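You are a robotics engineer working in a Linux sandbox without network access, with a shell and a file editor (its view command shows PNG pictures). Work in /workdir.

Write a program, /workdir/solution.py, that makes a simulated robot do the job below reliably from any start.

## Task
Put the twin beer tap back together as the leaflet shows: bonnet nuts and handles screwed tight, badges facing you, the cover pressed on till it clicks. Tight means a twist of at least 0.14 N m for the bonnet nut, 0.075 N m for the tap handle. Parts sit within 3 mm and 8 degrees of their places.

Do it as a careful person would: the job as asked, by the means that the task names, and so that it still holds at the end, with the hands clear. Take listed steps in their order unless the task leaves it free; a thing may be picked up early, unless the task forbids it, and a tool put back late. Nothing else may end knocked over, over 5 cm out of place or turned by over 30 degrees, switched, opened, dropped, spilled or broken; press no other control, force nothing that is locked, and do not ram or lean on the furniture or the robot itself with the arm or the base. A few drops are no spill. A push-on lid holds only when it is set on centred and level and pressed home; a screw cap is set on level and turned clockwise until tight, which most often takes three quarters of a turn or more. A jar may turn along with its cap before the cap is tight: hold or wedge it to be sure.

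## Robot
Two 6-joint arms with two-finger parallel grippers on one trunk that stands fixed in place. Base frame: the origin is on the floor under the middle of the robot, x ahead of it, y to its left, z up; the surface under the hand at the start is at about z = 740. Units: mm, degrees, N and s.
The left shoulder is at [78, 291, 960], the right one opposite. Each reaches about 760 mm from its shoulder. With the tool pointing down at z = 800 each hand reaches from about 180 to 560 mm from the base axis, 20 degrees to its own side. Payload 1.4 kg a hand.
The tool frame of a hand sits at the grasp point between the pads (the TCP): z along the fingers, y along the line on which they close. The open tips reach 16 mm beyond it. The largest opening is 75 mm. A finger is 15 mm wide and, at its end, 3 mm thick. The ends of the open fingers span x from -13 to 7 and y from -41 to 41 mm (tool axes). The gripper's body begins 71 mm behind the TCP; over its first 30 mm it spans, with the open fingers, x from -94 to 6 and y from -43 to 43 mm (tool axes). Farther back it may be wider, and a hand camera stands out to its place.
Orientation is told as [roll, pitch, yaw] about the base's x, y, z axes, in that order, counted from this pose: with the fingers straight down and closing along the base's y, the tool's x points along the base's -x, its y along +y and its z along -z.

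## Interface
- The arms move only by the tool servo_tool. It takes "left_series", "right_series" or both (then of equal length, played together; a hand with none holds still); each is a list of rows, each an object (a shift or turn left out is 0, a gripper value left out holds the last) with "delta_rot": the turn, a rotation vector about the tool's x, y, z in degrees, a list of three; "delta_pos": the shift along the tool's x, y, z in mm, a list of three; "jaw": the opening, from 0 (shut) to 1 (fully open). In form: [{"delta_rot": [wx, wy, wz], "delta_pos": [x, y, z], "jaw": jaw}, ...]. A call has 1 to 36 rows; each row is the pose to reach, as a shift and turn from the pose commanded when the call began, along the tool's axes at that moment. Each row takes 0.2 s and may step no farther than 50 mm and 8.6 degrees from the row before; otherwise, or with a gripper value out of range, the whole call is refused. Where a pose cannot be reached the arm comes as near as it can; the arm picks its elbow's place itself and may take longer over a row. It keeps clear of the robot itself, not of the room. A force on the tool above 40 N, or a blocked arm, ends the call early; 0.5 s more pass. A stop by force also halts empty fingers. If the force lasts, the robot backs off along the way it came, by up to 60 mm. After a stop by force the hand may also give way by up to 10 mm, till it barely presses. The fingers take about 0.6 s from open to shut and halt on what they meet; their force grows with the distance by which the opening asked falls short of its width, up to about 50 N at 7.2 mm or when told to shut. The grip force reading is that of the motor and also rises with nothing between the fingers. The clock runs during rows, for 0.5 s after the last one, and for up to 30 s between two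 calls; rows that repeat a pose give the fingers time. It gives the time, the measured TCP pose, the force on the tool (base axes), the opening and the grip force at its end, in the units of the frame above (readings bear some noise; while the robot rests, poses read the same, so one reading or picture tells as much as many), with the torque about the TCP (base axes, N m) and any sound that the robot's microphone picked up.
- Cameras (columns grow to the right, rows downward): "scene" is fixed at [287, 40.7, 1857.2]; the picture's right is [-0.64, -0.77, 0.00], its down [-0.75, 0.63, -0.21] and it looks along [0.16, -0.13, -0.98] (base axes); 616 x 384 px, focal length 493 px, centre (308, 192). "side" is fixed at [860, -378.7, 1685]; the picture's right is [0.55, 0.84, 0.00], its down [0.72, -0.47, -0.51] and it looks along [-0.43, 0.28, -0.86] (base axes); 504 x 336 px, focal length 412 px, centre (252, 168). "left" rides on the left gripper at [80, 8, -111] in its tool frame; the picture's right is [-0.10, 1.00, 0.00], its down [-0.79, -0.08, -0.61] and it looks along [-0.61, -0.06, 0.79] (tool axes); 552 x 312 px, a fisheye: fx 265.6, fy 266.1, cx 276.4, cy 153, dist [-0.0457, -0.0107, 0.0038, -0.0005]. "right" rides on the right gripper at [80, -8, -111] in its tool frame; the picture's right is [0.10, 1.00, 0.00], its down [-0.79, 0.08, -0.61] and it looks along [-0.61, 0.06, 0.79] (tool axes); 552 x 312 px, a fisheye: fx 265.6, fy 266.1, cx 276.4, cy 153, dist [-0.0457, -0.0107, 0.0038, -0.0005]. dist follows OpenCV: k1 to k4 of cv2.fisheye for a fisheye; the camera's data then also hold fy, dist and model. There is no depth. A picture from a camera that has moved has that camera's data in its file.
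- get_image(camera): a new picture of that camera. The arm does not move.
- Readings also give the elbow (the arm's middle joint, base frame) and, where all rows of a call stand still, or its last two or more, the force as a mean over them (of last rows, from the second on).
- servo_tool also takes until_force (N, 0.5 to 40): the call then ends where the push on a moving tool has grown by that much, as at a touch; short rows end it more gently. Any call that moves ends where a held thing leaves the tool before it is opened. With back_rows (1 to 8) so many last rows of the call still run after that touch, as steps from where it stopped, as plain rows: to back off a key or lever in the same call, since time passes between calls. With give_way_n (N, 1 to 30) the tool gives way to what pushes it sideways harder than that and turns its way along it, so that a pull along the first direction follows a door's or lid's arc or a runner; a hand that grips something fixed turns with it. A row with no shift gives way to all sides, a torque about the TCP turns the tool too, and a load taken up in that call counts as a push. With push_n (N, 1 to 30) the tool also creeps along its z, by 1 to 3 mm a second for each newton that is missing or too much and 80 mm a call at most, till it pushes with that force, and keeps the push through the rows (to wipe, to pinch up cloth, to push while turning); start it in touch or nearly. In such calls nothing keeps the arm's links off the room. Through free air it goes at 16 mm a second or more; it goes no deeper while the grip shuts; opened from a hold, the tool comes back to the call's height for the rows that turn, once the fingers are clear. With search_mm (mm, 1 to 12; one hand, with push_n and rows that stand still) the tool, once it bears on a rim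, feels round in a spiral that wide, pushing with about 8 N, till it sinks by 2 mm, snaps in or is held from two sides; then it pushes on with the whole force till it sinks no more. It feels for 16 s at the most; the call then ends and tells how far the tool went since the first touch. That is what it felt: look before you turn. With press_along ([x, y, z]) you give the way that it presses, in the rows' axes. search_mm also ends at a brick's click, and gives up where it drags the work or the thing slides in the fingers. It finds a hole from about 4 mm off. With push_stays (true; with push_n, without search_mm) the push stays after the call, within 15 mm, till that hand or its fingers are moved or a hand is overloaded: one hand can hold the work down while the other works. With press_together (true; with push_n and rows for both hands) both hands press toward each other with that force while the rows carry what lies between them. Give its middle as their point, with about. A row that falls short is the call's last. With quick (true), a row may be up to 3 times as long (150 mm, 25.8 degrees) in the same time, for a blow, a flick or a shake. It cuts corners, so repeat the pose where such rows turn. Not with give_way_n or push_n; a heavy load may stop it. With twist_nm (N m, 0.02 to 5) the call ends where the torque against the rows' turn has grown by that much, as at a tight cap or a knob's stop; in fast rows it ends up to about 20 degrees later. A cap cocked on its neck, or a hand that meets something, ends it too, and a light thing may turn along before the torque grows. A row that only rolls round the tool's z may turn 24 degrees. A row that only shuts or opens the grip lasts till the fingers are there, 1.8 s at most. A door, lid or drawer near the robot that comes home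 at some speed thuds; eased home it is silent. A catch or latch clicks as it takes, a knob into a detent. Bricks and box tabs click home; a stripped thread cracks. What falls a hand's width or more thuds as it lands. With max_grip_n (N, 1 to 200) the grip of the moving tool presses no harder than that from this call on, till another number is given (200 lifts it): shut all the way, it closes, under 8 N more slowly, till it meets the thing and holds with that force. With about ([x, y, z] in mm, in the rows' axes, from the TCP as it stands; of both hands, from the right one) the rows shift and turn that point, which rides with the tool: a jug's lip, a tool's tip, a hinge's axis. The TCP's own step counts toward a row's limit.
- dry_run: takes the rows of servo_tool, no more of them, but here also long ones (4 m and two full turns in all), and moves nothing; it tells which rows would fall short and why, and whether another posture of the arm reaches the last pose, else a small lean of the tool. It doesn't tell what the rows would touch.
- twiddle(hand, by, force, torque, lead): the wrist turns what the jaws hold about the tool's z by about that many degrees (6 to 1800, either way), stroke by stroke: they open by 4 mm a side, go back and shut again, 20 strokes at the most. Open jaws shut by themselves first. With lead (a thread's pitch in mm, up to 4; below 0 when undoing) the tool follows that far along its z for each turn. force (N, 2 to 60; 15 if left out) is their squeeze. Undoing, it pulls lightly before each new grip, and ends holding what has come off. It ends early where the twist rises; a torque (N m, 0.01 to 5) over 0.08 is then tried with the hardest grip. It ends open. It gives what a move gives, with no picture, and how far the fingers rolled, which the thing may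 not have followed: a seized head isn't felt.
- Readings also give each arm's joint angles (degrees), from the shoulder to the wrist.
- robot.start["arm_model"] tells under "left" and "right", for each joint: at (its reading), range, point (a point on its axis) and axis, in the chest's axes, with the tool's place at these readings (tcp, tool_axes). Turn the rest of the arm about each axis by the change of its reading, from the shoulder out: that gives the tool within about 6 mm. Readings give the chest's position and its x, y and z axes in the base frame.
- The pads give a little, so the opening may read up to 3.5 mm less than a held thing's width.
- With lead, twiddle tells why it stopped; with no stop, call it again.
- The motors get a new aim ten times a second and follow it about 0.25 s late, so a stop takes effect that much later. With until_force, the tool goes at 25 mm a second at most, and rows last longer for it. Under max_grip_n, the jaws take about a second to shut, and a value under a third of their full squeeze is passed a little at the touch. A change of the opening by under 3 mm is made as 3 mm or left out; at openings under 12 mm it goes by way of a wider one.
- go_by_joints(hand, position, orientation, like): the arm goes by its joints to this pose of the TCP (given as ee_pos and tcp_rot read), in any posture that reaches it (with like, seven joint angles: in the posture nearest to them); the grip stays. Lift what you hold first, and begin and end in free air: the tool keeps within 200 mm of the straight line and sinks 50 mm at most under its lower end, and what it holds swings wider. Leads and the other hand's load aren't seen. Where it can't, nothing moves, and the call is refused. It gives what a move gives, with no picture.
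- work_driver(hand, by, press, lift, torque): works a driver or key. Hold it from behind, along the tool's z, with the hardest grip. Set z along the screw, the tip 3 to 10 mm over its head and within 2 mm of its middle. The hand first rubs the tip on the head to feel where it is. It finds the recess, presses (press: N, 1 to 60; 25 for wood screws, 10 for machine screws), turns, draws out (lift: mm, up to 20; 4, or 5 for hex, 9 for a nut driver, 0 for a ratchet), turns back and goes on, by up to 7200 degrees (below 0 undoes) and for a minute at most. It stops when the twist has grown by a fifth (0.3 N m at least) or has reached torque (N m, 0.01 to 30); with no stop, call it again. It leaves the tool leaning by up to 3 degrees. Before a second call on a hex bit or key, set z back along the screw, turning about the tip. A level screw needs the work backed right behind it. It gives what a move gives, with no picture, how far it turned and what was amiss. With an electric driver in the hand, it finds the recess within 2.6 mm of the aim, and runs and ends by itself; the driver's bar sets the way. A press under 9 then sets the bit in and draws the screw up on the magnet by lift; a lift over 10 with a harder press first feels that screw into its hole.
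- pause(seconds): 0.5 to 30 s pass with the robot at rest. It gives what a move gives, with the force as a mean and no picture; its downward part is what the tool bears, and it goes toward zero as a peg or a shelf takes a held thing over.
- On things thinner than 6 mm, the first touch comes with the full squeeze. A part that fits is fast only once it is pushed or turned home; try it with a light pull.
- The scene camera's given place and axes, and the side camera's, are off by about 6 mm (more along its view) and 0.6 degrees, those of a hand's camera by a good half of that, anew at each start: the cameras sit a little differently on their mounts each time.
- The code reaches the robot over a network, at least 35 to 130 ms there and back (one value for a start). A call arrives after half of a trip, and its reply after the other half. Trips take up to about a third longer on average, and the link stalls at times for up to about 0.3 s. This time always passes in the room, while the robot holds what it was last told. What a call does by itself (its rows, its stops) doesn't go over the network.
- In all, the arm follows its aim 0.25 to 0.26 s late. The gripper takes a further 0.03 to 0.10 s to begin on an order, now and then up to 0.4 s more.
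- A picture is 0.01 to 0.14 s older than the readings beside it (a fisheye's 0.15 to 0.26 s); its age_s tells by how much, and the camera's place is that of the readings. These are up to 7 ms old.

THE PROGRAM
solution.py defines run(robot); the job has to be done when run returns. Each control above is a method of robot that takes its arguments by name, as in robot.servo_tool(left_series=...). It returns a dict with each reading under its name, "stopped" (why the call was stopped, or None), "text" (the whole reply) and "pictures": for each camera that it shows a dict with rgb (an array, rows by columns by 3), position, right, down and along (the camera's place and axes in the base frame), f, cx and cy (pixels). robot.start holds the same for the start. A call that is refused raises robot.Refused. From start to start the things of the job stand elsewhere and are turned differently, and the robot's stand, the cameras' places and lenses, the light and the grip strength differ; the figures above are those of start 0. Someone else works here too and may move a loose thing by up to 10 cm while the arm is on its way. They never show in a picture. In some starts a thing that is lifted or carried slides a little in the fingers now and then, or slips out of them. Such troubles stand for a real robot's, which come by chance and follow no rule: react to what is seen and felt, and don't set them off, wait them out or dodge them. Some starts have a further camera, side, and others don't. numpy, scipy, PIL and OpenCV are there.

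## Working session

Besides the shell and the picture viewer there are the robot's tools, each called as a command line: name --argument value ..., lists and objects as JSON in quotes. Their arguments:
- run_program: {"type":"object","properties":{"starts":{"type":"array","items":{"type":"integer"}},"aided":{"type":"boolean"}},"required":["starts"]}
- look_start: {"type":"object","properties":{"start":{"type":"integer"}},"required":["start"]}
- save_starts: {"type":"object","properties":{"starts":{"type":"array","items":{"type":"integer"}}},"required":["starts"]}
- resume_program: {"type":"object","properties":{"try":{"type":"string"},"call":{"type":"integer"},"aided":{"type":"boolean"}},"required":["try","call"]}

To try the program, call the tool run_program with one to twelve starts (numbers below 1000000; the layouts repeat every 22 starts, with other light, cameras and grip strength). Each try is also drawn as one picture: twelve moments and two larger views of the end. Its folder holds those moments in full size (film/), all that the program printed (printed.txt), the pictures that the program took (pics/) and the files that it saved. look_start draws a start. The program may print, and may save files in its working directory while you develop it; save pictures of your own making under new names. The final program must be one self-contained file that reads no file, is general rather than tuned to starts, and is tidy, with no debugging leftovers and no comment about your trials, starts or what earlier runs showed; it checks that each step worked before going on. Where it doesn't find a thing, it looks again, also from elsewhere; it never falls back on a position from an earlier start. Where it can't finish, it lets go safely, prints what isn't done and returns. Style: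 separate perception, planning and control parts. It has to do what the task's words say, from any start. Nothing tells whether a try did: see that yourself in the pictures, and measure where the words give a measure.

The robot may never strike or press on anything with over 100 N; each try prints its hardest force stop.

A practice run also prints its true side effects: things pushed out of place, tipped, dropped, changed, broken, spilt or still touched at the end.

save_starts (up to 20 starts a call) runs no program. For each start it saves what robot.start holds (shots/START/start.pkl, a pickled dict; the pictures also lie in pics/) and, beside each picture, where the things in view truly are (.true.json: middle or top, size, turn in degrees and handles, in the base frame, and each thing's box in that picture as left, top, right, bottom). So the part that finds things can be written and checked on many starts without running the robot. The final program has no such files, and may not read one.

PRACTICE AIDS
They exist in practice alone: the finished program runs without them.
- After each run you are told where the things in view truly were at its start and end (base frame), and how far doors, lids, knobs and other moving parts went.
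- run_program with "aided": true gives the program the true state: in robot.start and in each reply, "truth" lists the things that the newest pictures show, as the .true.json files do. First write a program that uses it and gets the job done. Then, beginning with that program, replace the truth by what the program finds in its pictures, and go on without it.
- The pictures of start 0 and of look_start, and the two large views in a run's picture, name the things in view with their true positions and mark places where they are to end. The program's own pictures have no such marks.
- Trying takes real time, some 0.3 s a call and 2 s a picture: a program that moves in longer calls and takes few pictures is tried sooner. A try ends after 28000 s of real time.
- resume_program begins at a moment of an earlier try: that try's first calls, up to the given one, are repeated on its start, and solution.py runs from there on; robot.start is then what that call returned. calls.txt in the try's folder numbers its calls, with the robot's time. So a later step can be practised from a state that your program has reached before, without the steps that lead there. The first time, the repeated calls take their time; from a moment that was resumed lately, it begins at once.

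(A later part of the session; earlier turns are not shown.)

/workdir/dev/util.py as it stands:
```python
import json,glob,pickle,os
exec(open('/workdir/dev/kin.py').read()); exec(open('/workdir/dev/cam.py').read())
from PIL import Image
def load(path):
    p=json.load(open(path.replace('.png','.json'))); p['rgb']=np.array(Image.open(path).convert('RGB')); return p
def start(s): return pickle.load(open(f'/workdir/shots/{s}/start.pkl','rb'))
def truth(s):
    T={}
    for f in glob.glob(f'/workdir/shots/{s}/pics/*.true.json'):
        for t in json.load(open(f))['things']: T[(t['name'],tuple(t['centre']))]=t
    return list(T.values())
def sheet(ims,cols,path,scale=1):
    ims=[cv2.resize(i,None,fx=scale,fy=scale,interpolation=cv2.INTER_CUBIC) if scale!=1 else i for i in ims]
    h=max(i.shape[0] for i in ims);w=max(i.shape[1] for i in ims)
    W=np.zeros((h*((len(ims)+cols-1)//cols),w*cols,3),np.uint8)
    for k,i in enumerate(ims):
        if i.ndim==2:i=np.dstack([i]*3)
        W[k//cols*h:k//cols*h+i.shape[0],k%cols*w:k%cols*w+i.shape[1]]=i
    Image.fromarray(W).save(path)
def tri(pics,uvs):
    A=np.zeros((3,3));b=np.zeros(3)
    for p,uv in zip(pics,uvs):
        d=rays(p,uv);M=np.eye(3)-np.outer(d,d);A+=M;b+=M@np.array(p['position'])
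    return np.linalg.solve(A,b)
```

```bash
cd /workdir && cat src/q_cell.py src/e_parts.py
```

```text
# ----------------------------------------------------------------------------
# Control: both arms in their surroundings, and looking round
# ----------------------------------------------------------------------------

class Cell:
    """The two arms and what is known of the things round them."""

    def __init__(self, robot):
        self.robot, self.survey = robot, Survey()
        self.arms = {side: Arm(robot, side, self.survey) for side in SIDES}
        self.fixed_cameras = [name for name in robot.start.get("pictures", ["scene"]) if name not in SIDES]
        self.racked = {(kind, side): Part(kind, Pose(), 0.0, guided=True) for side in SIDES for kind in (LEVER, BADGE)}
        self.parts = list(self.racked.values())
        self.usable, self.pictures, self.awkward, self.setbacks = [], [], [], []

    def clutter(self, without=None):
        """The solids of the parts that are not on the tap."""
        return [solid for part in self.parts if part is not without and part.match > 0.55 for solid in part.solids()]

    def other(self, arm):
        return self.arms["left" if arm.side == "right" else "right"]

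    def room(self, arm):
        return Room(self.survey.solids() + self.clutter(), self.other(arm).body())

    def room_to_plan(self, without=None):
        return Room(self.survey.solids() + self.clutter(without), setbacks=self.setbacks)

    def mishaps_at(self, part):
        return sum(norm(part.middle - place) < 20 for place in self.awkward)

    def park(self, arm):
        goal = inverse(Pose((240, 290 * sign_of(arm.side), 1010), TOOL_DOWN), arm.side)
        if joint_way(arm.joints, goal) > 40:
            arm.travel(goal, self.room(arm))

    def picture(self, camera):
        """A new picture in which the robot's own parts are marked as hiding what lies behind them."""
        if camera in SIDES:
            picture = self.arms[camera].picture()
        else:
            picture = Picture(camera, self.robot.get_image(camera=camera)["pictures"][camera])
            self.survey.place(picture)
        picture.cover_solids(Solids(stand(0)))
        for side in SIDES:
            if side != camera:
                picture.cover_balls(self.arms[side].body())
        return picture

    def views(self, arm, target, choices, blockers=()):
        """A list with one picture of a point, or with none, from the best (turn, lean, distance) that the hand can reach."""
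        mount, bearing, room = self.survey.mounts[arm.side], heading(target - shoulder(arm.side)), self.room(arm)
        blockers, points = Solids(stand(16) + list(blockers)), target + 3 * UP + 10 * circle(6)
        tools = [view_pose(mount, target, bearing + turn, lean, distance) for turn, lean, distance in choices]
        for hidden, tool in sorted(((blockers.hide(points, tool(mount.p)).sum() // 2, tool) for tool in tools), key=first):
            joints = self.survey.joints_for(arm.side, tool)
            if hidden < 3 and self.survey.joint_room(arm.side, joints) >= 3 and room.gap(arm.balls(joints)) >= 20:
                with suppress(NoWay):
                    arm.travel(joints, room)
                    return [self.picture(arm.side)]
        return []

    def find_tap(self):
        survey = self.survey
        for arm in self.arms.values():
            self.park(arm)
        self.pictures = [self.picture(camera) for camera in self.fixed_cameras + list(SIDES)]
        fixed = self.pictures[:-2]
        if not (survey.find_tap(fixed[:1]) or survey.find_tap(self.pictures)):
            raise Trouble("the tap is not in sight")
        for picture in fixed:
            survey.align([picture])
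            survey.improve(picture)
        survey.find_others(self.pictures)
        self.stock_boards()

    def stock_boards(self):
        """Puts the levers and badges where their boards are now."""
        for (kind, side), part in self.racked.items():
            if side + " board" in self.survey.known:
                part.pose, part.match = self.survey.pose(side + " board") @ racked(kind, side), 1.0

    def calibrate(self, arm):
        """Learns how this arm's readings err, by looking at its fingers and at the tap from several places."""
        survey, tap = self.survey, self.survey.pose("tap")
        shots = []
        for opening in (24, 75):
            arm.grip(opening)
            shots.append((arm.picture(), arm.width))
        survey.mounts[arm.side], fit = find_mount(shots, survey.mounts[arm.side])
        dbg("mount", arm.side, survey.mounts[arm.side].p, fit)  # DBG
        body, board = tap((-40, 0, 60)), tap((-90, 270 * sign_of(arm.side), 0))
        pictures = []
        for target, turn, lean, distance in ((board, 0, 10, 330), (body, 0, 20, 330), (body, 30, 30, 300), (body, -30, 35, 280),
                                             (body, 0, 45, 260), (body, 0, 10, 260), (board, 0, 35, 250)):
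            pictures += self.views(arm, target, [(turn, lean, distance + extra) for extra in (0, 60, 120, 180)])
        if len(pictures) >= 3 and survey.align(pictures[:4]) > 0.5:
            self.usable.append(arm)
            for picture in pictures:
                survey.improve(picture)
            self.pictures += pictures
        self.park(arm)

    def look_round(self):
        """Finds the tap, calibrates the arms that can reach it, and then finds the boards exactly."""
        survey = self.survey
        self.find_tap()
        for arm in self.arms.values():
            if norm((survey.pose("tap")((NECK_X, 0, 0)) - shoulder(arm.side))[:2]) < 740:
                self.calibrate(arm)
        if not self.usable:
            raise Trouble("neither hand's camera could be matched with the tap")
        blind = [side for side in SIDES if self.arms[side] not in self.usable]
        self.pictures = [picture for picture in self.pictures if picture.name not in blind]
        for picture in self.pictures:
            survey.place(picture)
        survey.find_others([picture for k, picture in enumerate(self.pictures) if k % 2 or picture.name not in SIDES])
        for picture in self.pictures:
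            survey.improve(picture, survey.known)
        for picture in self.pictures:
            survey.place(picture)
        self.stock_boards()
        self.take_stock(self.pictures, LOOSE_KINDS)
        self.pictures = []

    def sights(self, pictures):
        hulls = [hull for part in self.parts if part.guided and part.match > 0 for hull in part.hulls()]
        return [Sight(picture, self.survey, hulls) for picture in pictures]

    def take_stock(self, pictures, kinds, limit=10):
        """Adds the likely places of parts of these kinds to the list."""
        for found in find_parts(self.sights(pictures), self.survey, kinds, limit):
            known = [part for part in self.parts if part.kind is found.kind and overlap(part, found)]
            if all(0 < part.match < found.match for part in known):
                self.parts = [part for part in self.parts if part not in known] + [found]
        dbg("stock", [(p.kind.name[:4], *p.middle.astype(int).tolist(), round(float(p.match), 2)) for p in self.parts])  # DBG

    def close_views(self, part):
        """Pictures of a part from two sides, taken by the nearest hand."""
        arm = min(self.usable, key=lambda arm: norm(part.middle - shoulder(arm.side)))
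        self.park(self.other(arm))
        others = [other for other in self.parts if other.match > 0.7 and not overlap(other, part)]
        blockers, pictures = self.survey.solids() + [solid for other in others for solid in other.solids()], []
        for turns in ((-20, -40, 0, -60), (25, 45, 10, 65)):
            choices = [(turn, lean, distance) for distance in (220, 290, 380) for lean in (20, 30, 10, 40, 50, 0) for turn in turns]
            pictures += self.views(arm, part.middle, choices, blockers)
        for picture in pictures:
            picture.fits = self.survey.improve(picture, self.survey.known, self.clutter())
        return pictures

    def inspect(self, guess):
        """Looks closely at a guess; gives the part as it truly lies, or None, and the pictures."""
        pictures = self.close_views(guess)
        guess.match = 0.0
        if not pictures:
            return None, pictures
        sights = self.sights(pictures)
        part = measure_part(guess.kind, guess.middle, sights, self.survey)
        dbg("inspect", part.kind.name, part.middle, part.tilt, part.match)  # DBG
        if part.match < 0.62:
            return None, pictures
        for k, other in enumerate(self.parts):
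            near = norm(other.middle - part.middle) < 70 + other.kind.height / 2
            if near and other.kind in LOOSE_KINDS and other.match > 0.45:
                self.parts[k] = other = measure_part(other.kind, other.middle, sights, self.survey)
                if overlap(other, part) and other.kind is not part.kind and other.match > part.match + 0.03:
                    return None, pictures
        self.parts = [other for other in self.parts if other is not guess and not overlap(other, part)] + [part]
        return part, pictures

    def look_at(self, places):
        """New pictures from the fixed cameras, and from the hands' cameras turned on these places."""
        pictures = []
        for place in places:
            arm = min(self.usable, key=lambda arm: norm(place - shoulder(arm.side)))
            self.park(self.other(arm))
            for turn in (-25, 25):
                choices = itertools.product([turn, 2 * turn, 0], (10, 20, 0, 35, -10), (300, 370, 450, 230))
                pictures += self.views(arm, place, choices, self.survey.solids())
        for arm in self.arms.values():
            self.park(arm)
        pictures += [self.picture(camera) for camera in self.fixed_cameras]
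        for picture in pictures:
            self.survey.improve(picture, self.survey.known, self.clutter())
        return pictures

    def find_racked(self, kind, side):
        """The lever or the badge on the board of this side, with close pictures of it."""
        survey, part, board = self.survey, self.racked[kind, side], side + " board"
        if part not in self.parts:
            raise Hopeless("the %s has fallen" % kind.name)
        for aside in (0, 250, 400):
            if aside:
                survey.find_board(side, self.look_at([survey.pose("tap")((-90, aside * sign_of(side), 0))]))
                self.stock_boards()
            pictures = self.close_views(part) if board in survey.known else []
            if any(picture.fits.get(board, 0) >= 0.4 for picture in pictures):
                self.stock_boards()
                return part, pictures
        raise Hopeless("the %s board could not be found" % side)

    def find(self, kind, side, wanted, lost_at=None):
        """A part for the seat on this side, of which `wanted` are still loose, with close pictures of it."""
        if kind not in LOOSE_KINDS:
            return self.find_racked(kind, side)
        tap = self.survey.pose("tap")
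        rounds = [[], [tap((-170, y, 0)) for y in (250, 0, -250)], [tap((60, y, 0)) for y in (300, 70, -70, -300)],
                  [tap((x, y, 0)) for x in (-280, -40) for y in (450, 150, -150, -450)]]
        if lost_at is not None:
            rounds[0] = [lost_at * [1, 1, 0] + TABLE * UP]
        for number, places in enumerate(rounds):
            if places:
                if number % 3 == 0:
                    self.parts = [part for part in self.parts if part.match > 0 or part.guided]
                self.take_stock(self.look_at(places), [kind])
            for _ in range(4):
                guesses = sorted((part for part in self.parts if part.kind is kind and part.match > 0.4),
                                 key=lambda part: -part.match)
                guesses = [guess for guess in guesses[:wanted] if guess.match > guesses[0].match - 0.25]
                if guesses:
                    part, pictures = self.inspect(min(guesses, key=lambda guess: (
                        self.mishaps_at(guess), -tap.inv(guess.middle)[1] * sign_of(side))))
                    if part:
                        return part, pictures
        raise Hopeless("no %s could be found" % kind.name)


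# ----------------------------------------------------------------------------
# Perception: the loose parts
# ----------------------------------------------------------------------------

class Part:
    """A part, where it is, and how well it matched the pictures there. A guided one can only be lifted straight up."""

    def __init__(self, kind, pose, match=1.0, guided=False):
        self.kind, self.pose, self.match, self.guided, self.still = kind, pose, match, guided, True

    @property
    def middle(self):
        return self.pose((0, 0, self.kind.height / 2))

    @property
    def tilt(self):
        return angle(self.pose.axis, UP)

    def flipped(self):
        return Part(self.kind, self.pose @ Pose((0, 0, self.kind.height), rx(180)), self.match)

    @property
    def surface(self):
        return self.middle + self.kind.points @ self.pose.R.T

    def propped(self, solids):
        """Whether it rests on something on both sides of its middle."""
        gaps = np.minimum(self.surface[:, 2] - TABLE, solids.distance(self.surface))
        offsets = (self.surface[gaps < max(gaps.min(), 0) + 2] - self.middle) @ unit(self.pose.axis * [1, 1, 0])
        return offsets.min() < 0 < offsets.max()

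    def solids(self):
        return self.kind.shape.at(self.pose)

    def hulls(self):
        return [self.pose(hull) for hull in self.kind.shape.hulls]


class Sight:
    """A picture as evidence for parts: +1 where it has their colour, -1 where not, 0 where it cannot tell."""

    def __init__(self, picture, survey, hulls):
        self.picture, self.maps = picture, {}
        self.plain, self.off_necks, self.off_plate = picture.free.copy(), picture.free.copy(), np.ones_like(picture.free)
        plate, *tap = (survey.pose(name)(hull) for name in survey.known if not name.endswith("board")
                       for hull in survey.shapes[name].hulls)
        for hull in tap + list(hulls) + [survey.leaflet]:
            picture.cover(hull, 1, self.plain)
        picture.cover(plate, 1, self.off_plate)
        for side in SIDES:
            picture.cover((survey.pose("tap") @ seat_of(FRICTION_RING, side))(FRICTION_RING.shape.hulls[0]), 3, self.off_necks)

    def evidence(self, colour):
        """The evidence, and beside it its weight."""
        if colour not in self.maps:
            likeness = self.picture.colour(colour)
            weight = self.plain * self.off_plate if colour == "grey" else self.plain
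            if colour == "red":
                weight = np.maximum(weight, (likeness > 0.5) * self.off_necks)
            self.maps = {colour: np.dstack([(2 * likeness - 1) * weight, weight]).astype(np.float32)}
        return self.maps[colour]

    def worth(self, point, colour):
        """How much the picture can tell of a part at this point."""
        weight = look_up(self.evidence(colour), self.picture.pixels(point + 12 * circle(8)))[:, 1].mean()
        return weight * self.picture.clarity(point)


def frames_along(axes):
    across = unit(np.cross(np.where(np.abs(axes[:, 2:]) < 0.99, UP, EY), axes))
    return np.stack([across, np.cross(axes, across), axes], -1)


def match_poses(kind, sights, middles, axes):
    """How much more, from -1 to 1, the pictures show a part's colour within each pose's outline than round it."""
    frames = frames_along(axes).transpose(0, 2, 1).astype(np.float32)
    points, normals = middles[:, None].astype(np.float32) + kind.points @ frames, kind.normals @ frames
    sums = np.zeros((2, len(middles), 2))
    for sight in sights:
        picture, evidence = sight.picture, sight.evidence(kind.colour)
        view = unit(picture.camera.p - middles)
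        facing = np.einsum("nmi,ni->nm", normals, view.astype(np.float32))
        skyward = 2 * facing * normals[..., 2] > view[:, 2:] + 0.1
        shares = np.maximum(facing, 0) * kind.areas * np.where(kind.looks == MIRROR, np.where(skyward, 1, -0.5), kind.looks)
        shares /= np.maximum(shares, 0).sum(1, keepdims=True) + 1e-6
        seen = look_up(evidence, picture.pixels(points))
        sideways = unit(np.cross(axes, view) + 1e-6)
        ways = circle(12)[:, :2] @ np.stack([sideways, np.cross(view, sideways)], 1)
        along = np.einsum("nki,ni->nk", ways, axes)[..., None]
        ends = np.where(np.abs(along) < 1e-3, 0, np.sign(along)) * axes[:, None] * kind.height / 2
        rim = unit(ways - along * axes[:, None]) * kind.radius + ways * (2 + 1.5 / picture.scale_at(middles[0]))
        halo = look_up(evidence, picture.pixels(middles[:, None] + ends + rim))
        worth = picture.clarity(middles[0])
        sums[0] += worth * np.einsum("nm,nmi->ni", np.maximum(shares, 0), seen)
        sums[1] += worth * (np.einsum("nm,nmi->ni", np.maximum(-shares, 0), seen) + halo.mean(1))
    inside, outside = sums[..., 0] / (sums[..., 1] + 0.07)
    return (inside - outside) / 2


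def colour_share(part, pictures):
    """How much of the outside of a part has its colour, as far as the pictures have a free view of that place."""
    kind, coloured, seen = part.kind, 0.0, 1e-6
    for picture in pictures:
        uv = picture.pixels(part.surface)
        facing = np.maximum(kind.normals @ part.pose.R.T @ unit(picture.camera.p - part.middle), 0)
        weights = facing * kind.areas * (kind.looks == OWN) * look_up(picture.free, uv)
        coloured, seen = coloured + weights @ look_up(picture.colour(kind.colour), uv), seen + weights.sum()
    return coloured / seen


def rest_poses(kind, survey, tries):
    """The middles and axes of a part set down as in each (x, y, tilt, bearing)."""
    tilt, bearing = np.radians(tries[:, 2:4]).T
    axes = np.stack([np.sin(tilt) * np.cos(bearing), np.sin(tilt) * np.sin(bearing), np.cos(tilt)], 1)
    outline = np.concatenate([circle(8) * kind.radius_at(z) + UP * (z - kind.height / 2)
                              for z in np.linspace(0, kind.height, 2 + int(kind.height // 25))])
    points = tries[:, None, :3] * [1, 1, 0] + outline @ frames_along(axes).transpose(0, 2, 1)
    return np.column_stack([tries[:, :2], (survey.ground(points) - points[..., 2]).max(1)]), axes


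def resting_tilts(kind):
    """The tilts at which a part lies still by itself, and the range in which it may lean on something."""
    if kind is HANDLE:
        return [87.0], (70, 104)
    if kind is COVER:
        return [0.0], (8, 35)
    return [0.0, 90.0], (10, 75 if kind.height < 20 else 110)


def guess_poses(kind, sights, survey, near, spread, count=500):
    """For each way of resting, the part near a point that best matches the pictures; the best one first."""
    sights = sorted(sights, key=lambda sight: -sight.worth(near, kind.colour))[:4]
    random, found = np.random.default_rng(0), []
    still, leaning_range = resting_tilts(kind)
    for low, high in [(tilt, tilt) for tilt in still] + [leaning_range]:
        size = count if high else count // 3
        tries = np.column_stack([near[:2] + random.normal(0, spread, (size, 2)), random.uniform(low, high, size),
                                 random.uniform(0, 360, size)])
        for scale in (1.0, 0.5, 0.25, None):
            middles, axes = rest_poses(kind, survey, tries)
            scores = match_poses(kind, sights, middles, axes)
            order = np.argsort(-scores)
            if scale is None or scores[order[0]] < 0.2:
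                break
            best = tries[order[:10]]
            turned = best + [0, 0, 0, 180]
            steps = random.normal(0, scale, (size // 30 * 10, 4)) * [0.4 * spread, 0.4 * spread, 10, 15]
            tries = np.concatenate([best, turned, best.repeat(size // 30, 0) + steps])
            tries[:, 2] = np.clip(tries[:, 2], low, high)
        frame = frames_along(axes[order[:1]])[0]
        pose = Pose(middles[order[0]] - frame[:, 2] * kind.height / 2, frame)
        found.append(Part(kind, pose, scores[order[0]] - (0.05 if low < high else 0.0)))
    return sorted(found, key=lambda part: -part.match)


def colour_spots(sights, survey, colour, height, limit):
    """Points at this height over the ground where the pictures agree on a colour, with mat or wood round them."""
    xs, ys = np.arange(110.0, 900, 4), np.arange(-780.0, 780, 4)
    points = np.array(grid(xs, ys, 0)).reshape(len(xs), len(ys), 3)
    points[..., 2] = survey.ground(points) + height
    total = backing = weights = 0
    for sight in sights:
        picture = sight.picture
        uv, worth = picture.pixels(points), np.minimum(picture.clarity(points), 1.0)
        seen = look_up(sight.evidence(colour), uv)
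        total, weights = total + worth * seen[..., 0], weights + worth * seen[..., 1]
        backing = backing + worth * seen[..., 1] * look_up(picture.colour("mat") + picture.colour("wood"), uv)
    agreed = cv2.GaussianBlur(total / (weights + 0.15), (0, 0), 1.0)
    on_table_top = cv2.blur(backing, (21, 21)) > 0.3 * cv2.blur(weights, (21, 21))
    on_table_top &= Solids(survey.solids() + stand(0)).distance(points.reshape(-1, 3)).reshape(agreed.shape) > 0
    on_table_top &= np.hypot(points[..., 0] - shoulder("left")[0], np.abs(points[..., 1]) - shoulder("left")[1]) < 780
    scores = np.where(on_table_top & (agreed > 0), agreed - 0.5 * cv2.blur(agreed, (15, 15)), 0)
    spots = []
    while len(spots) < limit and scores.max() > 0.1:
        i, j = np.unravel_index(np.argmax(scores), scores.shape)
        spots.append(points[i, j])
        scores[max(i - 5, 0):i + 6, max(j - 5, 0):j + 6] = 0
    return spots


def overlap(a, b):
    """Whether two guesses claim the same place."""
    return min(Solids(a.solids()).distance([b.middle])[0], Solids(b.solids()).distance([a.middle])[0]) < 4


def find_parts(sights, survey, kinds, limit=10):
    """Likely places of parts of these kinds. One that overlaps a better guess is trusted less."""
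    guesses = []
    for kind in kinds:
        for spot in colour_spots(sights, survey, kind.colour, 28 if kind is NUT else 8, limit):
            guesses.append(guess_poses(kind, sights, survey, spot, kind.spread, 300)[0])
    parts = []
    for guess in sorted(guesses, key=lambda part: -part.match - 0.001 * (part.kind.height + part.kind.radius)):
        rivals = [part.kind for part in parts if overlap(guess, part)]
        if guess.match > 0.3 and guess.kind not in rivals:
            guess.match -= 0.1 * bool(rivals)
            parts.append(guess)
    return parts


def fit_part(part, sights, survey):
    """The part moved so that its edges lie on those in the pictures, with a match that also counts the edges."""
    kind, pictures, blockers = part.kind, [sight.picture for sight in sights], Solids(survey.solids())
    middle, lift = Pose(part.middle, part.pose.R), Pose((0, 0, -kind.height / 2))
    still = min(abs(part.tilt - tilt) for tilt in resting_tilts(kind)[0] + [180]) < 0.1

    def pose_at(x):
        return middle.shifted(x[:3]) @ Pose(R=rotation([x[3], x[4], 0])) @ lift

    def poses_of(x):
        return [(picture.camera @ Pose(R=rotation([*x[5 + 2 * k:7 + 2 * k], 0]))).inv @ pose_at(x)
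                for k, picture in enumerate(pictures)]

    def outlines_of(x, poses):
        found = []
        for picture, seen in zip(pictures, poses):
            points, tangents = kind.shape.edges(seen, np.zeros(3))
            keep = ~blockers.hide(pose_at(x)(points), picture.camera.p, 1.0)
            found.append(Outline(picture, points[keep], tangents[keep], seen))
        return found

    turns = [12, 12] if not still else [1, 1] if abs(part.pose.axis[2]) > 0.9 else [1.5, 12]
    prior = information_of([4, 4, 0.4 if still else 3], turns, [0.3, 0.3] * len(pictures))
    problem = poses_of, outlines_of, np.zeros(len(prior))
    x, _, support = fit_edges(*problem, prior, (2.5, 2, 1.4, 1, 0.8), search_edges(*problem, np.linalg.inv(prior), 0.2))
    fitted = Part(kind, pose_at(x))
    colour = match_poses(kind, sights, fitted.middle[None], fitted.pose.axis[None])[0]
    oddness = (0.0 if still else 0.03 if fitted.propped(blockers) else 0.09) + 0.04 * (fitted.tilt > 105)
    fitted.match, fitted.still = (colour + share_of(support)) / 2 - oddness, still
    fitted.detail = (round(float(colour), 2), round(share_of(support), 2))  # DBG
    return fitted


def measure_part(kind, near, sights, survey):
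    """The part of this kind near a point that fits close pictures best."""
    guesses = guess_poses(kind, sights, survey, near, kind.spread)
    if kind is NUT:
        guesses += [guess.flipped() for guess in guesses if guess.tilt > 45 or guess.tilt < 1]
    fits = [fit_part(guess, sights, survey) for guess in guesses if guess.match > 0.2]
    dbg("measure", kind.name, [(round(f.tilt), round(heading(f.pose.axis)), *f.detail) for f in fits])  # DBG
    return max(fits, key=lambda part: part.match, default=guesses[0])
```

```bash
cd /workdir && for s in 4 8 21; do echo "=== $s"; grep -n -E "^(stock|inspect|measure|TROUBLE|STEP)" runs/063_start$s/log.txt | cut -c1-620 | (head -1; echo ...; tail -22); done
```

```text
=== 4
40:stock [('ball', 291, 539, 788, 1.0), ('badg', 307, 466, 783, 1.0), ('ball', 685, 214, 788, 1.0), ('badg', 639, 273, 783, 1.0), ('hand', 358, 462, 750, 0.85), ('bonn', 216, 610, 767, 0.89), ('fric', 361, 257, 744, 0.92), ('seat', 554, 71, 745, 0.91), ('seat', 242, 480, 755, 0.9), ('fric', 184, 242, 744, 0.87), ('cove', 384, 181, 753, 0.82), ('bonn', 576, 271, 767, 0.79), ('hand', 508, 38, 750, 0.71), ('bonn', 382, 188, 756, 0.61), ('bonn', 353, 458, 762, 0.59), ('seat', 498, 3, 748, 0.61), ('bonn', 167, 135, 763, 0.67), ('bonn', 351, 425, 762, 0.57), ('hand', 368, 196, 757, 0.51), ('seat', 424, 490, 754, 0.68),
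...
=== 8
71:stock [('ball', 491, 179, 788, 1.0), ('badg', 494, 104, 783, 1.0), ('ball', 472, -384, 788, 1.0), ('badg', 471, -309, 783, 1.0), ('bonn', 317, 26, 757, 0.94), ('hand', 308, 126, 750, 0.88), ('fric', 421, -119, 744, 0.93), ('seat', 574, -360, 745, 0.88), ('seat', 631, 153, 748, 0.85), ('fric', 570, -278, 744, 0.85), ('hand', 285, -165, 750, 0.74), ('bonn', 223, -323, 757, 0.79), ('hand', 570, -119, 767, 0.73), ('cove', 269, -221, 752, 0.74), ('bonn', 300, 152, 756, 0.61), ('hand', 556, -60, 754, 0.65), ('bonn', 168, -124, 764, 0.66), ('hand', 109, 495, 750, 0.59), ('bonn', 307, -728, 757, 0.61), ('bonn', 395, -
...
0.61, 0.14), (90, -17, 0.61, 0.08), (180, -75, 0.69, 0.16), (90, 170, 0.38, 0.08)]
1026:inspect bonnet nut [332.58, 489.12, 757.46] 179.67 0.39
1031:measure bonnet nut [(0, -11, 0.55, 0.17), (41, -86, -0.11, 0.17), (91, 129, 0.48, 0.11), (180, -154, 0.54, 0.19), (90, -54, -0.01, 0.12)]
1032:inspect bonnet nut [488.14, -736.23, 757.58] 0.24 0.36
1052:stock [('badg', 497, 103, 783, 1.0), ('badg', 472, -310, 783, 1.0), ('hand', 309, 127, 750, 0.83), ('hand', 284, -163, 750, 0.77), ('bonn', 223, -323, 757, 0.0), ('hand', 570, -119, 767, 0.73), ('bonn', 300, 152, 756, 0.0), ('hand', 556, -60, 754, 0.65), ('bonn', 168, -124, 764, 0.0), ('hand', 109, 495, 750, 0.59), ('bonn', 307, -728, 757, 0.0), ('bonn', 395, -719, 761, 0.59), ('bonn', 338, -727, 757, 0.58), ('cove', 276, -146, 757, 0.36), ('cove', 303, 145, 758, 0.35), ('seat', 490, -82, 754, 0.44), ('seat', 541, -210, 756, 0.42), ('seat', 491, -150, 754, 0.42), ('hand', 185, -331, 750, 0.22), ('cove', 312,
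1055:measure bonnet nut [(90, -171, 0.0, 0.0), (19, 15, 0.0, 0.0), (0, 176, 0.36, 0.07), (88, 9, 0.0, 0.0), (180, -89, 0.3, 0.11)]
1056:inspect bonnet nut [703.08, -307.8, 757.5] 0.02 0.22
1060:measure bonnet nut [(0, 134, 0.38, 0.1), (90, -179, 0.18, 0.13), (19, 7, -0.05, 0.19), (180, -68, 0.36, 0.12), (90, 23, -0.02, 0.1)]
1061:inspect bonnet nut [779.26, 524.08, 757.52] 0.06 0.24
1065:measure bonnet nut [(0, 156, 0.52, 0.11), (89, 176, 0.37, 0.14), (20, -10, 0.06, 0.16), (180, -87, 0.5, 0.14), (91, -5, 0.03, 0.13)]
1066:inspect bonnet nut [595.08, -716.2, 757.74] 0.18 0.31
1069:measure bonnet nut [(21, 42, 0.64, 0.27), (0, -37, 0.57, 0.27), (90, -144, 0.54, 0.2), (180, -171, 0.61, 0.28), (90, 32, 0.42, 0.29)]
1070:inspect bonnet nut [227.82, 516.2, 757.46] 0.19 0.42
1109:stock [('badg', 497, 103, 783, 1.0), ('badg', 472, -310, 783, 1.0), ('hand', 309, 127, 750, 0.83), ('hand', 284, -163, 750, 0.77), ('hand', 570, -119, 767, 0.73), ('hand', 556, -60, 754, 0.65), ('hand', 109, 495, 750, 0.59), ('bonn', 395, -719, 761, 0.59), ('bonn', 338, -727, 757, 0.58), ('cove', 276, -146, 757, 0.36), ('cove', 303, 145, 758, 0.35), ('seat', 490, -82, 754, 0.44), ('seat', 541, -210, 756, 0.42), ('seat', 491, -150, 754, 0.42), ('hand', 185, -331, 750, 0.22), ('cove', 312, 105, 747, 0.27), ('seat', 490, -46, 754, 0.36), ('seat', 534, -2, 754, 0.42), ('seat', 491, -59, 754, 0.44), ('seat', 492,
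1113:measure bonnet nut [(63, 131, -0.27, 0.15), (116, -37, -0.0, 0.14)]
1114:inspect bonnet nut [121.55, -573.93, 759.64] 116.49 -0.06
1120:measure bonnet nut [(90, 104, 0.53, 0.31), (105, 98, 0.49, 0.3), (0, 13, 0.44, 0.26), (90, -67, 0.37, 0.31), (78, -76, 0.42, 0.31), (179, -116, 0.44, 0.24)]
1121:inspect bonnet nut [294.06, 148.46, 756.92] 90.46 0.42
1126:measure bonnet nut [(88, -78, 0.54, 0.3), (82, -77, 0.62, 0.27), (1, 12, 0.45, 0.23), (91, 101, 0.45, 0.32), (117, 86, 0.45, 0.26), (178, -100, 0.54, 0.22)]
1127:inspect bonnet nut [292.0, 148.93, 756.95] 87.86 0.42
1128:TROUBLE bonnet nut right no bonnet nut could be found
=== 21
71:stock [('ball', 486, 156, 788, 1.0), ('badg', 486, 81, 783, 1.0), ('ball', 460, -355, 788, 1.0), ('badg', 459, -280, 783, 1.0), ('hand', 467, -551, 750, 0.89), ('bonn', 276, 304, 757, 0.88), ('bonn', 495, -447, 767, 0.85), ('fric', 405, 298, 744, 0.87), ('fric', 623, -467, 744, 0.85), ('hand', 325, 82, 750, 0.74), ('seat', 311, -82, 745, 0.81), ('hand', 192, 552, 750, 0.7), ('cove', 611, 183, 754, 0.76), ('hand', 589, 186, 756, 0.59), ('seat', 439, -570, 750, 0.66), ('bonn', 322, 117, 756, 0.57), ('bonn', 601, 183, 756, 0.57), ('bonn', 475, -535, 756, 0.55), ('bonn', 127, -547, 763, 0.62), ('cove', 478, -536, 
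...
```

```bash
cd /workdir && cat dev/raw.py dev/pics.py dev/lib.py; ls runs/063_start21/pics | wc -l; ls runs/063_start21/pics | tail -30
```

```text
from lib import *
# raw.py run first count | raw.py run a,b,c : the program's own pictures (turned upright for hand cameras)
A=sorted(glob.glob('/workdir/runs/%s/pics/*.png'%sys.argv[1]),key=lambda x:int(os.path.basename(x).split('_')[0]));no=lambda x:int(os.path.basename(x).split('_')[0])
f=[x for x in A if no(x) in map(int,sys.argv[2].split(','))] if ',' in sys.argv[2] else [x for x in A if no(x)>=int(sys.argv[2])][:int(sys.argv[3])]
ims=[label(np.array(Image.open(x).convert('RGB').resize((552,312)))[::-1,::-1].copy(),os.path.basename(x)) for x in f]
sheet(ims,2,'/workdir/v/a.png')
from lib import *
# pics.py run snapnumbers : the whole pictures of snaps, with the believed part marked
S={d['no']:d for d in snaps(sys.argv[1])};K=all_kinds();ims=[]
for n in map(int,sys.argv[2].split(',')):
    d=S[n];p=unpack(d['pic']);P=p.camera@Pose(*d['seen']);e=P(K[d['kind']].shape.edges(P,p.camera.p)[0])
    ims.append(label(zoom(p,p.pixels(e),k=1,gamma=.75)[::-1,::-1].copy(),n))
sheet(ims,min(2,len(ims)),'/workdir/v/a.png')
import os
os.environ['OMP_NUM_THREADS']='1';os.environ['OPENBLAS_NUM_THREADS']='1'
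import json,glob,pickle,time,sys
from PIL import Image
VERB=[1]
def dbg(*a):
    if VERB[0]:print(*a)
for _f in sorted(glob.glob('/workdir/src/[a-y]_*.py')): exec(compile(open(_f).read(),_f,'exec'))
np.set_printoptions(suppress=True,linewidth=200,precision=2)
_u=open('/workdir/dev/util.py').read();exec(_u[_u.index('def load'):_u.index('def tri')])
def zoom(pic,uv=None,box=None,k=3,col=(255,0,255),gamma=1):
    im=pic.rgb if gamma==1 else (255*(pic.rgb/255)**gamma).astype(np.uint8)
    x0,y0,x1,y1=[int(v) for v in box] if box is not None else (0,0,im.shape[1],im.shape[0])
    M=np.array([[k,0,-x0*k+(k-1)/2],[0,k,-y0*k+(k-1)/2]],float)
    im=cv2.warpAffine(im,M,(int((x1-x0)*k),int((y1-y0)*k)),flags=cv2.INTER_CUBIC)
    if uv is not None:
        for U,c in (uv if isinstance(uv,list) else [(uv,col)]):
            for a in U@M[:,:2].T+M[:,2]:
                if abs(a).max()<1e4: cv2.circle(im,tuple(np.round(a).astype(int)),1 if k>=3 else 0,c,-1)
    return im
def label(im,t): cv2.putText(im,str(t),(3,13),0,.45,(255,255,0),1,cv2.LINE_AA);return im

def reading(o,s):
    r=o[s+'_tcp_rot'];return Pose(o[s+'_ee_pos'],rz(r[2])@ry(r[1])@rx(r[0])@TOOL_DOWN)
def runpics(folder,s):
    d=start(s);gm={k:reading(d,k).inv@Picture(k,d['pictures'][k]).given for k in SIDES};out=[]
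    for f in sorted(glob.glob(folder+'/pics/*.png')):
        n=f[:-4].split('_')[-1];p=Picture(n,load(f));p.no=int(os.path.basename(f).split('_')[0])
        if n in SIDES: p.joints=inverse(p.given@gm[n].inv,n)
        out.append(p)
    return out,gm
def blank(p,w=75):
    for h in finger_hulls(w): p.cover(p.tool(h),3)
    p.cover(p.tool(grid(np.linspace(-94, 8, 5), np.linspace(-60, 60, 9), -62)), 3)
exec(open('/workdir/dev/dbg.py').read().replace('def dbg(','def dbg_('))
def data(pat): return pickle.load(open(sorted(glob.glob('/workdir/runs/%s/d.pkl'%pat))[-1],'rb'))
SETS={13:'020',14:'020',15:'021',0:'021',1:'021',6:'021',18:'021',4:'021'}
def dataset(s):
    D=data('%s_start%d'%(SETS[s],s));S=unpack_survey(D['survey'])
    B=[t for t in D['truth'] if t['name']=='parts board'];a=[];b=[]
    for t in B:
        n=min(('left board','right board'),key=lambda n:norm(S.pose(n).p[:2]-t['centre'][:2]));a.append(S.pose(n).p);b.append(np.r_[t['centre'][:2],TABLE])
    a,b=np.array(a),np.array(b);dy=heading(a[1]-a[0])-heading(b[1]-b[0]) if len(a)>1 else 0
    G=Pose(a.mean(0),rz(dy))@Pose(-b.mean(0))
    for t in D['truth']+[t for t,_,_ in D['parts']]:t['c']=G(t['centre'])
    return D,S
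NAMES={'manifold cover':COVER,'seat ring':SEAT_RING,'friction ring':FRICTION_RING,'bonnet nut':NUT,'tap handle':HANDLE}
def racks(S):return [h for s in SIDES for k in(LEVER,BADGE) for h in Part(k,S.pose(s+' board')@racked(k,s)).hulls()]
def leaf(S,s):
    import ast
    l=[l for l in open(glob.glob('/workdir/runs/%s_start%d/log.txt'%(SETS[s],s))[0]) if l.startswith('leaflet')][-1]
    S.leaflet=on_table(*ast.literal_eval(l[8:l.index(']')+1]))(LEAFLET)
def snaps(run):
    out=[]
    with open((glob.glob('/workdir/runs/%s/snaps.pkl'%run) or sorted(glob.glob('/workdir/runs/%s*/snaps.pkl'%run)))[-1],'rb') as f:
        while True:
            try: out.append(pickle.load(f))
            except EOFError: return out
class _R:
    def __init__(s,n): s.start=start(n); s.Refused=Exception
    def get_image(s,camera): return s.start
def job_at(path):
    import re
    return restore(_R(int(re.search(r'start(\d+)',path).group(1))%22),path)
def replay(J,run,numbers):
    """the run's own pictures, placed by the job's survey"""
    C=J.cell;S=C.survey;d=C.robot.start;gm={k:reading(d,k).inv@Picture(k,d['pictures'][k]).given for k in SIDES};out=[]
    for f in sorted(glob.glob('/workdir/runs/%s/pics/*.png'%run),key=lambda x:int(os.path.basename(x).split('_')[0])):
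        no=int(os.path.basename(f).split('_')[0]);n=f[:-4].split('_')[-1]
        if no in numbers:
            p=Picture(n,load(f));p.no=no
            if n in SIDES: p.joints=inverse(p.given@gm[n].inv,n);p.width=20;S.moved(n,p.joints)
            S.place(p)
            if n in SIDES: blank(p,20)
            p.cover_solids(Solids(stand(0)));S.improve(p,S.known,C.clutter());out.append(p)
    return out
214
244_left.json
244_left.png
247_right.json
247_right.png
249_right.json
249_right.png
252_right.json
252_right.png
254_right.json
254_right.png
256_scene.json
256_scene.png
257_side.json
257_side.png
259_right.json
259_right.png
261_right.json
261_right.png
264_left.json
264_left.png
267_left.json
267_left.png
270_right.json
270_right.png
272_right.json
272_right.png
274_right.json
274_right.png
277_right.json
277_right.png
```

```bash
cd /workdir && for s in 4 8 21; do echo "=== $s"; awk '/^STEP/{n=NR} {a[NR]=$0} END{for(i=n;i<=NR;i++)print i": "a[i]}' runs/063_start$s/log.txt | grep -E "(inspect|measure|TROUBLE|STEP)" | cut -c1-200 | head -12; done; python3 - <<'E'
import re
for s,k in ((21,'seat'),(4,'fric')):
    for l in open('/workdir/runs/063_start%d/log.txt'%s):
        if l.startswith('stock'): print(s,[x for x in eval(l[6:]) if x[0]==k])
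E
rm -f v/a.png; cp runs/063_start21/film.png v/a.png
```

```text
=== 4
447: STEP friction ring right
513: TROUBLE friction ring right no friction ring could be found
=== 8
981: STEP bonnet nut right
984: measure bonnet nut [(37, -160, 0.59, 0.27), (90, -89, 0.17, 0.66), (0, 7, 0.6, 0.35), (90, 89, 0.4, 0.56), (180, -172, 0.53, 0.33)]
985: inspect bonnet nut [151.32, -133.58, 756.99] 90.02 0.48
988: measure bonnet nut [(1, 20, 0.64, 0.16), (90, 74, 0.54, 0.15), (34, 167, 0.54, 0.19), (180, -120, 0.65, 0.16), (90, -103, 0.1, 0.15)]
989: inspect bonnet nut [306.8, -713.92, 757.37] 0.67 0.4
995: measure bonnet nut [(91, 103, 0.51, 0.31), (78, -77, 0.59, 0.27), (1, 120, 0.47, 0.23), (90, -70, 0.33, 0.31), (106, 103, 0.52, 0.31), (179, -23, 0.41, 0.23)]
996: inspect bonnet nut [294.39, 148.38, 756.85] 90.69 0.41
1014: measure bonnet nut [(90, -69, 0.57, 0.25), (66, -88, 0.53, 0.27), (1, -133, 0.55, 0.25), (90, 110, 0.53, 0.25), (113, 92, 0.45, 0.28), (180, 45, 0.58, 0.24)]
1015: inspect bonnet nut [266.91, -158.9, 756.94] 89.97 0.41
1021: measure bonnet nut [(91, -179, 0.47, 0.25), (1, -98, 0.48, 0.2), (17, -54, 0.47, 0.28), (89, 2, 0.03, 0.25), (179, 163, 0.48, 0.26)]
1022: inspect bonnet nut [472.08, -208.07, 762.47] 91.39 0.36
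1025: measure bonnet nut [(0, -138, 0.61, 0.15), (11, -138, 0.61, 0.14), (90, -17, 0.61, 0.08), (180, -75, 0.69, 0.16), (90, 170, 0.38, 0.08)]
=== 21
209: STEP seat ring right
213: measure seat ring [(49, -53, 0.77, 0.73), (88, 39, 0.6, 0.58), (0, 106, 0.32, 0.54)]
214: inspect seat ring [440.01, -572.54, 751.77] 49.02 0.72
215: measure handle [(87, 36, 0.92, 0.76), (87, 35, 0.91, 0.76)]
219: measure seat ring []
220: inspect seat ring [105.26, -533.42, 748.9] 90.0 0.19
225: measure seat ring [(90, -179, 0.4, 0.41), (83, -126, 0.4, 0.29), (0, 76, 0.39, 0.31)]
226: inspect seat ring [482.57, -146.84, 754.48] 90.17 0.41
231: measure seat ring [(91, -90, 0.46, 0.38), (0, 144, 0.41, 0.39), (43, 92, 0.33, 0.44)]
232: inspect seat ring [484.24, -212.7, 754.3] 90.88 0.42
251: measure seat ring []
252: inspect seat ring [326.23, 44.47, 748.9] 90.0 0.0
21 [('seat', 311, -82, 745, 0.81), ('seat', 439, -570, 750, 0.66), ('seat', 110, -549, 748, 0.45), ('seat', 484, -149, 754, 0.45), ('seat', 485, -207, 754, 0.43), ('seat', 110, -560, 748, 0.37), ('seat', 557, -10, 751, 0.37), ('seat', 111, -599, 748, 0.3)]
21 [('seat', 439, -570, 750, 0.0), ('seat', 110, -549, 748, 0.0), ('seat', 484, -149, 754, 0.0), ('seat', 485, -207, 754, 0.0), ('seat', 110, -560, 748, 0.37), ('seat', 557, -10, 751, 0.37), ('seat', 325, 53, 750, 0.61), ('seat', 485, -6, 754, 0.56), ('seat', 110, -600, 748, 0.32), ('seat', 111, -617, 748, 0.31)]
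21 [('seat', 439, -570, 750, 0.0), ('seat', 110, -549, 748, 0.0), ('seat', 484, -149, 754, 0.0), ('seat', 485, -207, 754, 0.0), ('seat', 325, 53, 750, 0.0), ('seat', 485, -6, 754, 0.0), ('seat', 110, -600, 748, 0.32), ('seat', 555, -2, 754, 0.58), ('seat', 527, -3, 754, 0.5), ('seat', 110, -562, 748, 0.42), ('seat', 481, -59, 754, 0.4), ('seat', 483, -74, 754, 0.38), ('seat', 485, -174, 754, 0.34), ('seat', 110, -610, 748, 0.31)]
21 [('seat', 110, -600, 748, 0.32), ('seat', 481, -59, 754, 0.4), ('seat', 483, -74, 754, 0.38), ('seat', 485, -174, 754, 0.34), ('seat', 110, -610, 748, 0.31), ('seat', 439, -570, 750, 0.78), ('seat', 322, 120, 750, 0.71), ('seat', 553, -5, 754, 0.54), ('seat', 481, -5, 754, 0.51), ('seat', 272, 309, 748, 0.49), ('seat', 110, -492, 750, 0.42), ('seat', 525, -5, 754, 0.4), ('seat', 110, -509, 748, 0.35), ('seat', 110, -528, 748, 0.34), ('seat', 110, -568, 748, 0.33)]
4 [('fric', 361, 257, 744, 0.92), ('fric', 184, 242, 744, 0.87)]
4 [('fric', 361, 257, 744, 0.92), ('fric', 184, 242, 744, 0.87)]
4 [('fric', 184, 242, 744, 0.0)]
4 [('fric', 184, 242, 744, 0.0), ('fric', 706, 731, 750, 0.32)]
4 [('fric', 706, 731, 750, 0.32), ('fric', 187, 238, 750, 0.73)]
```

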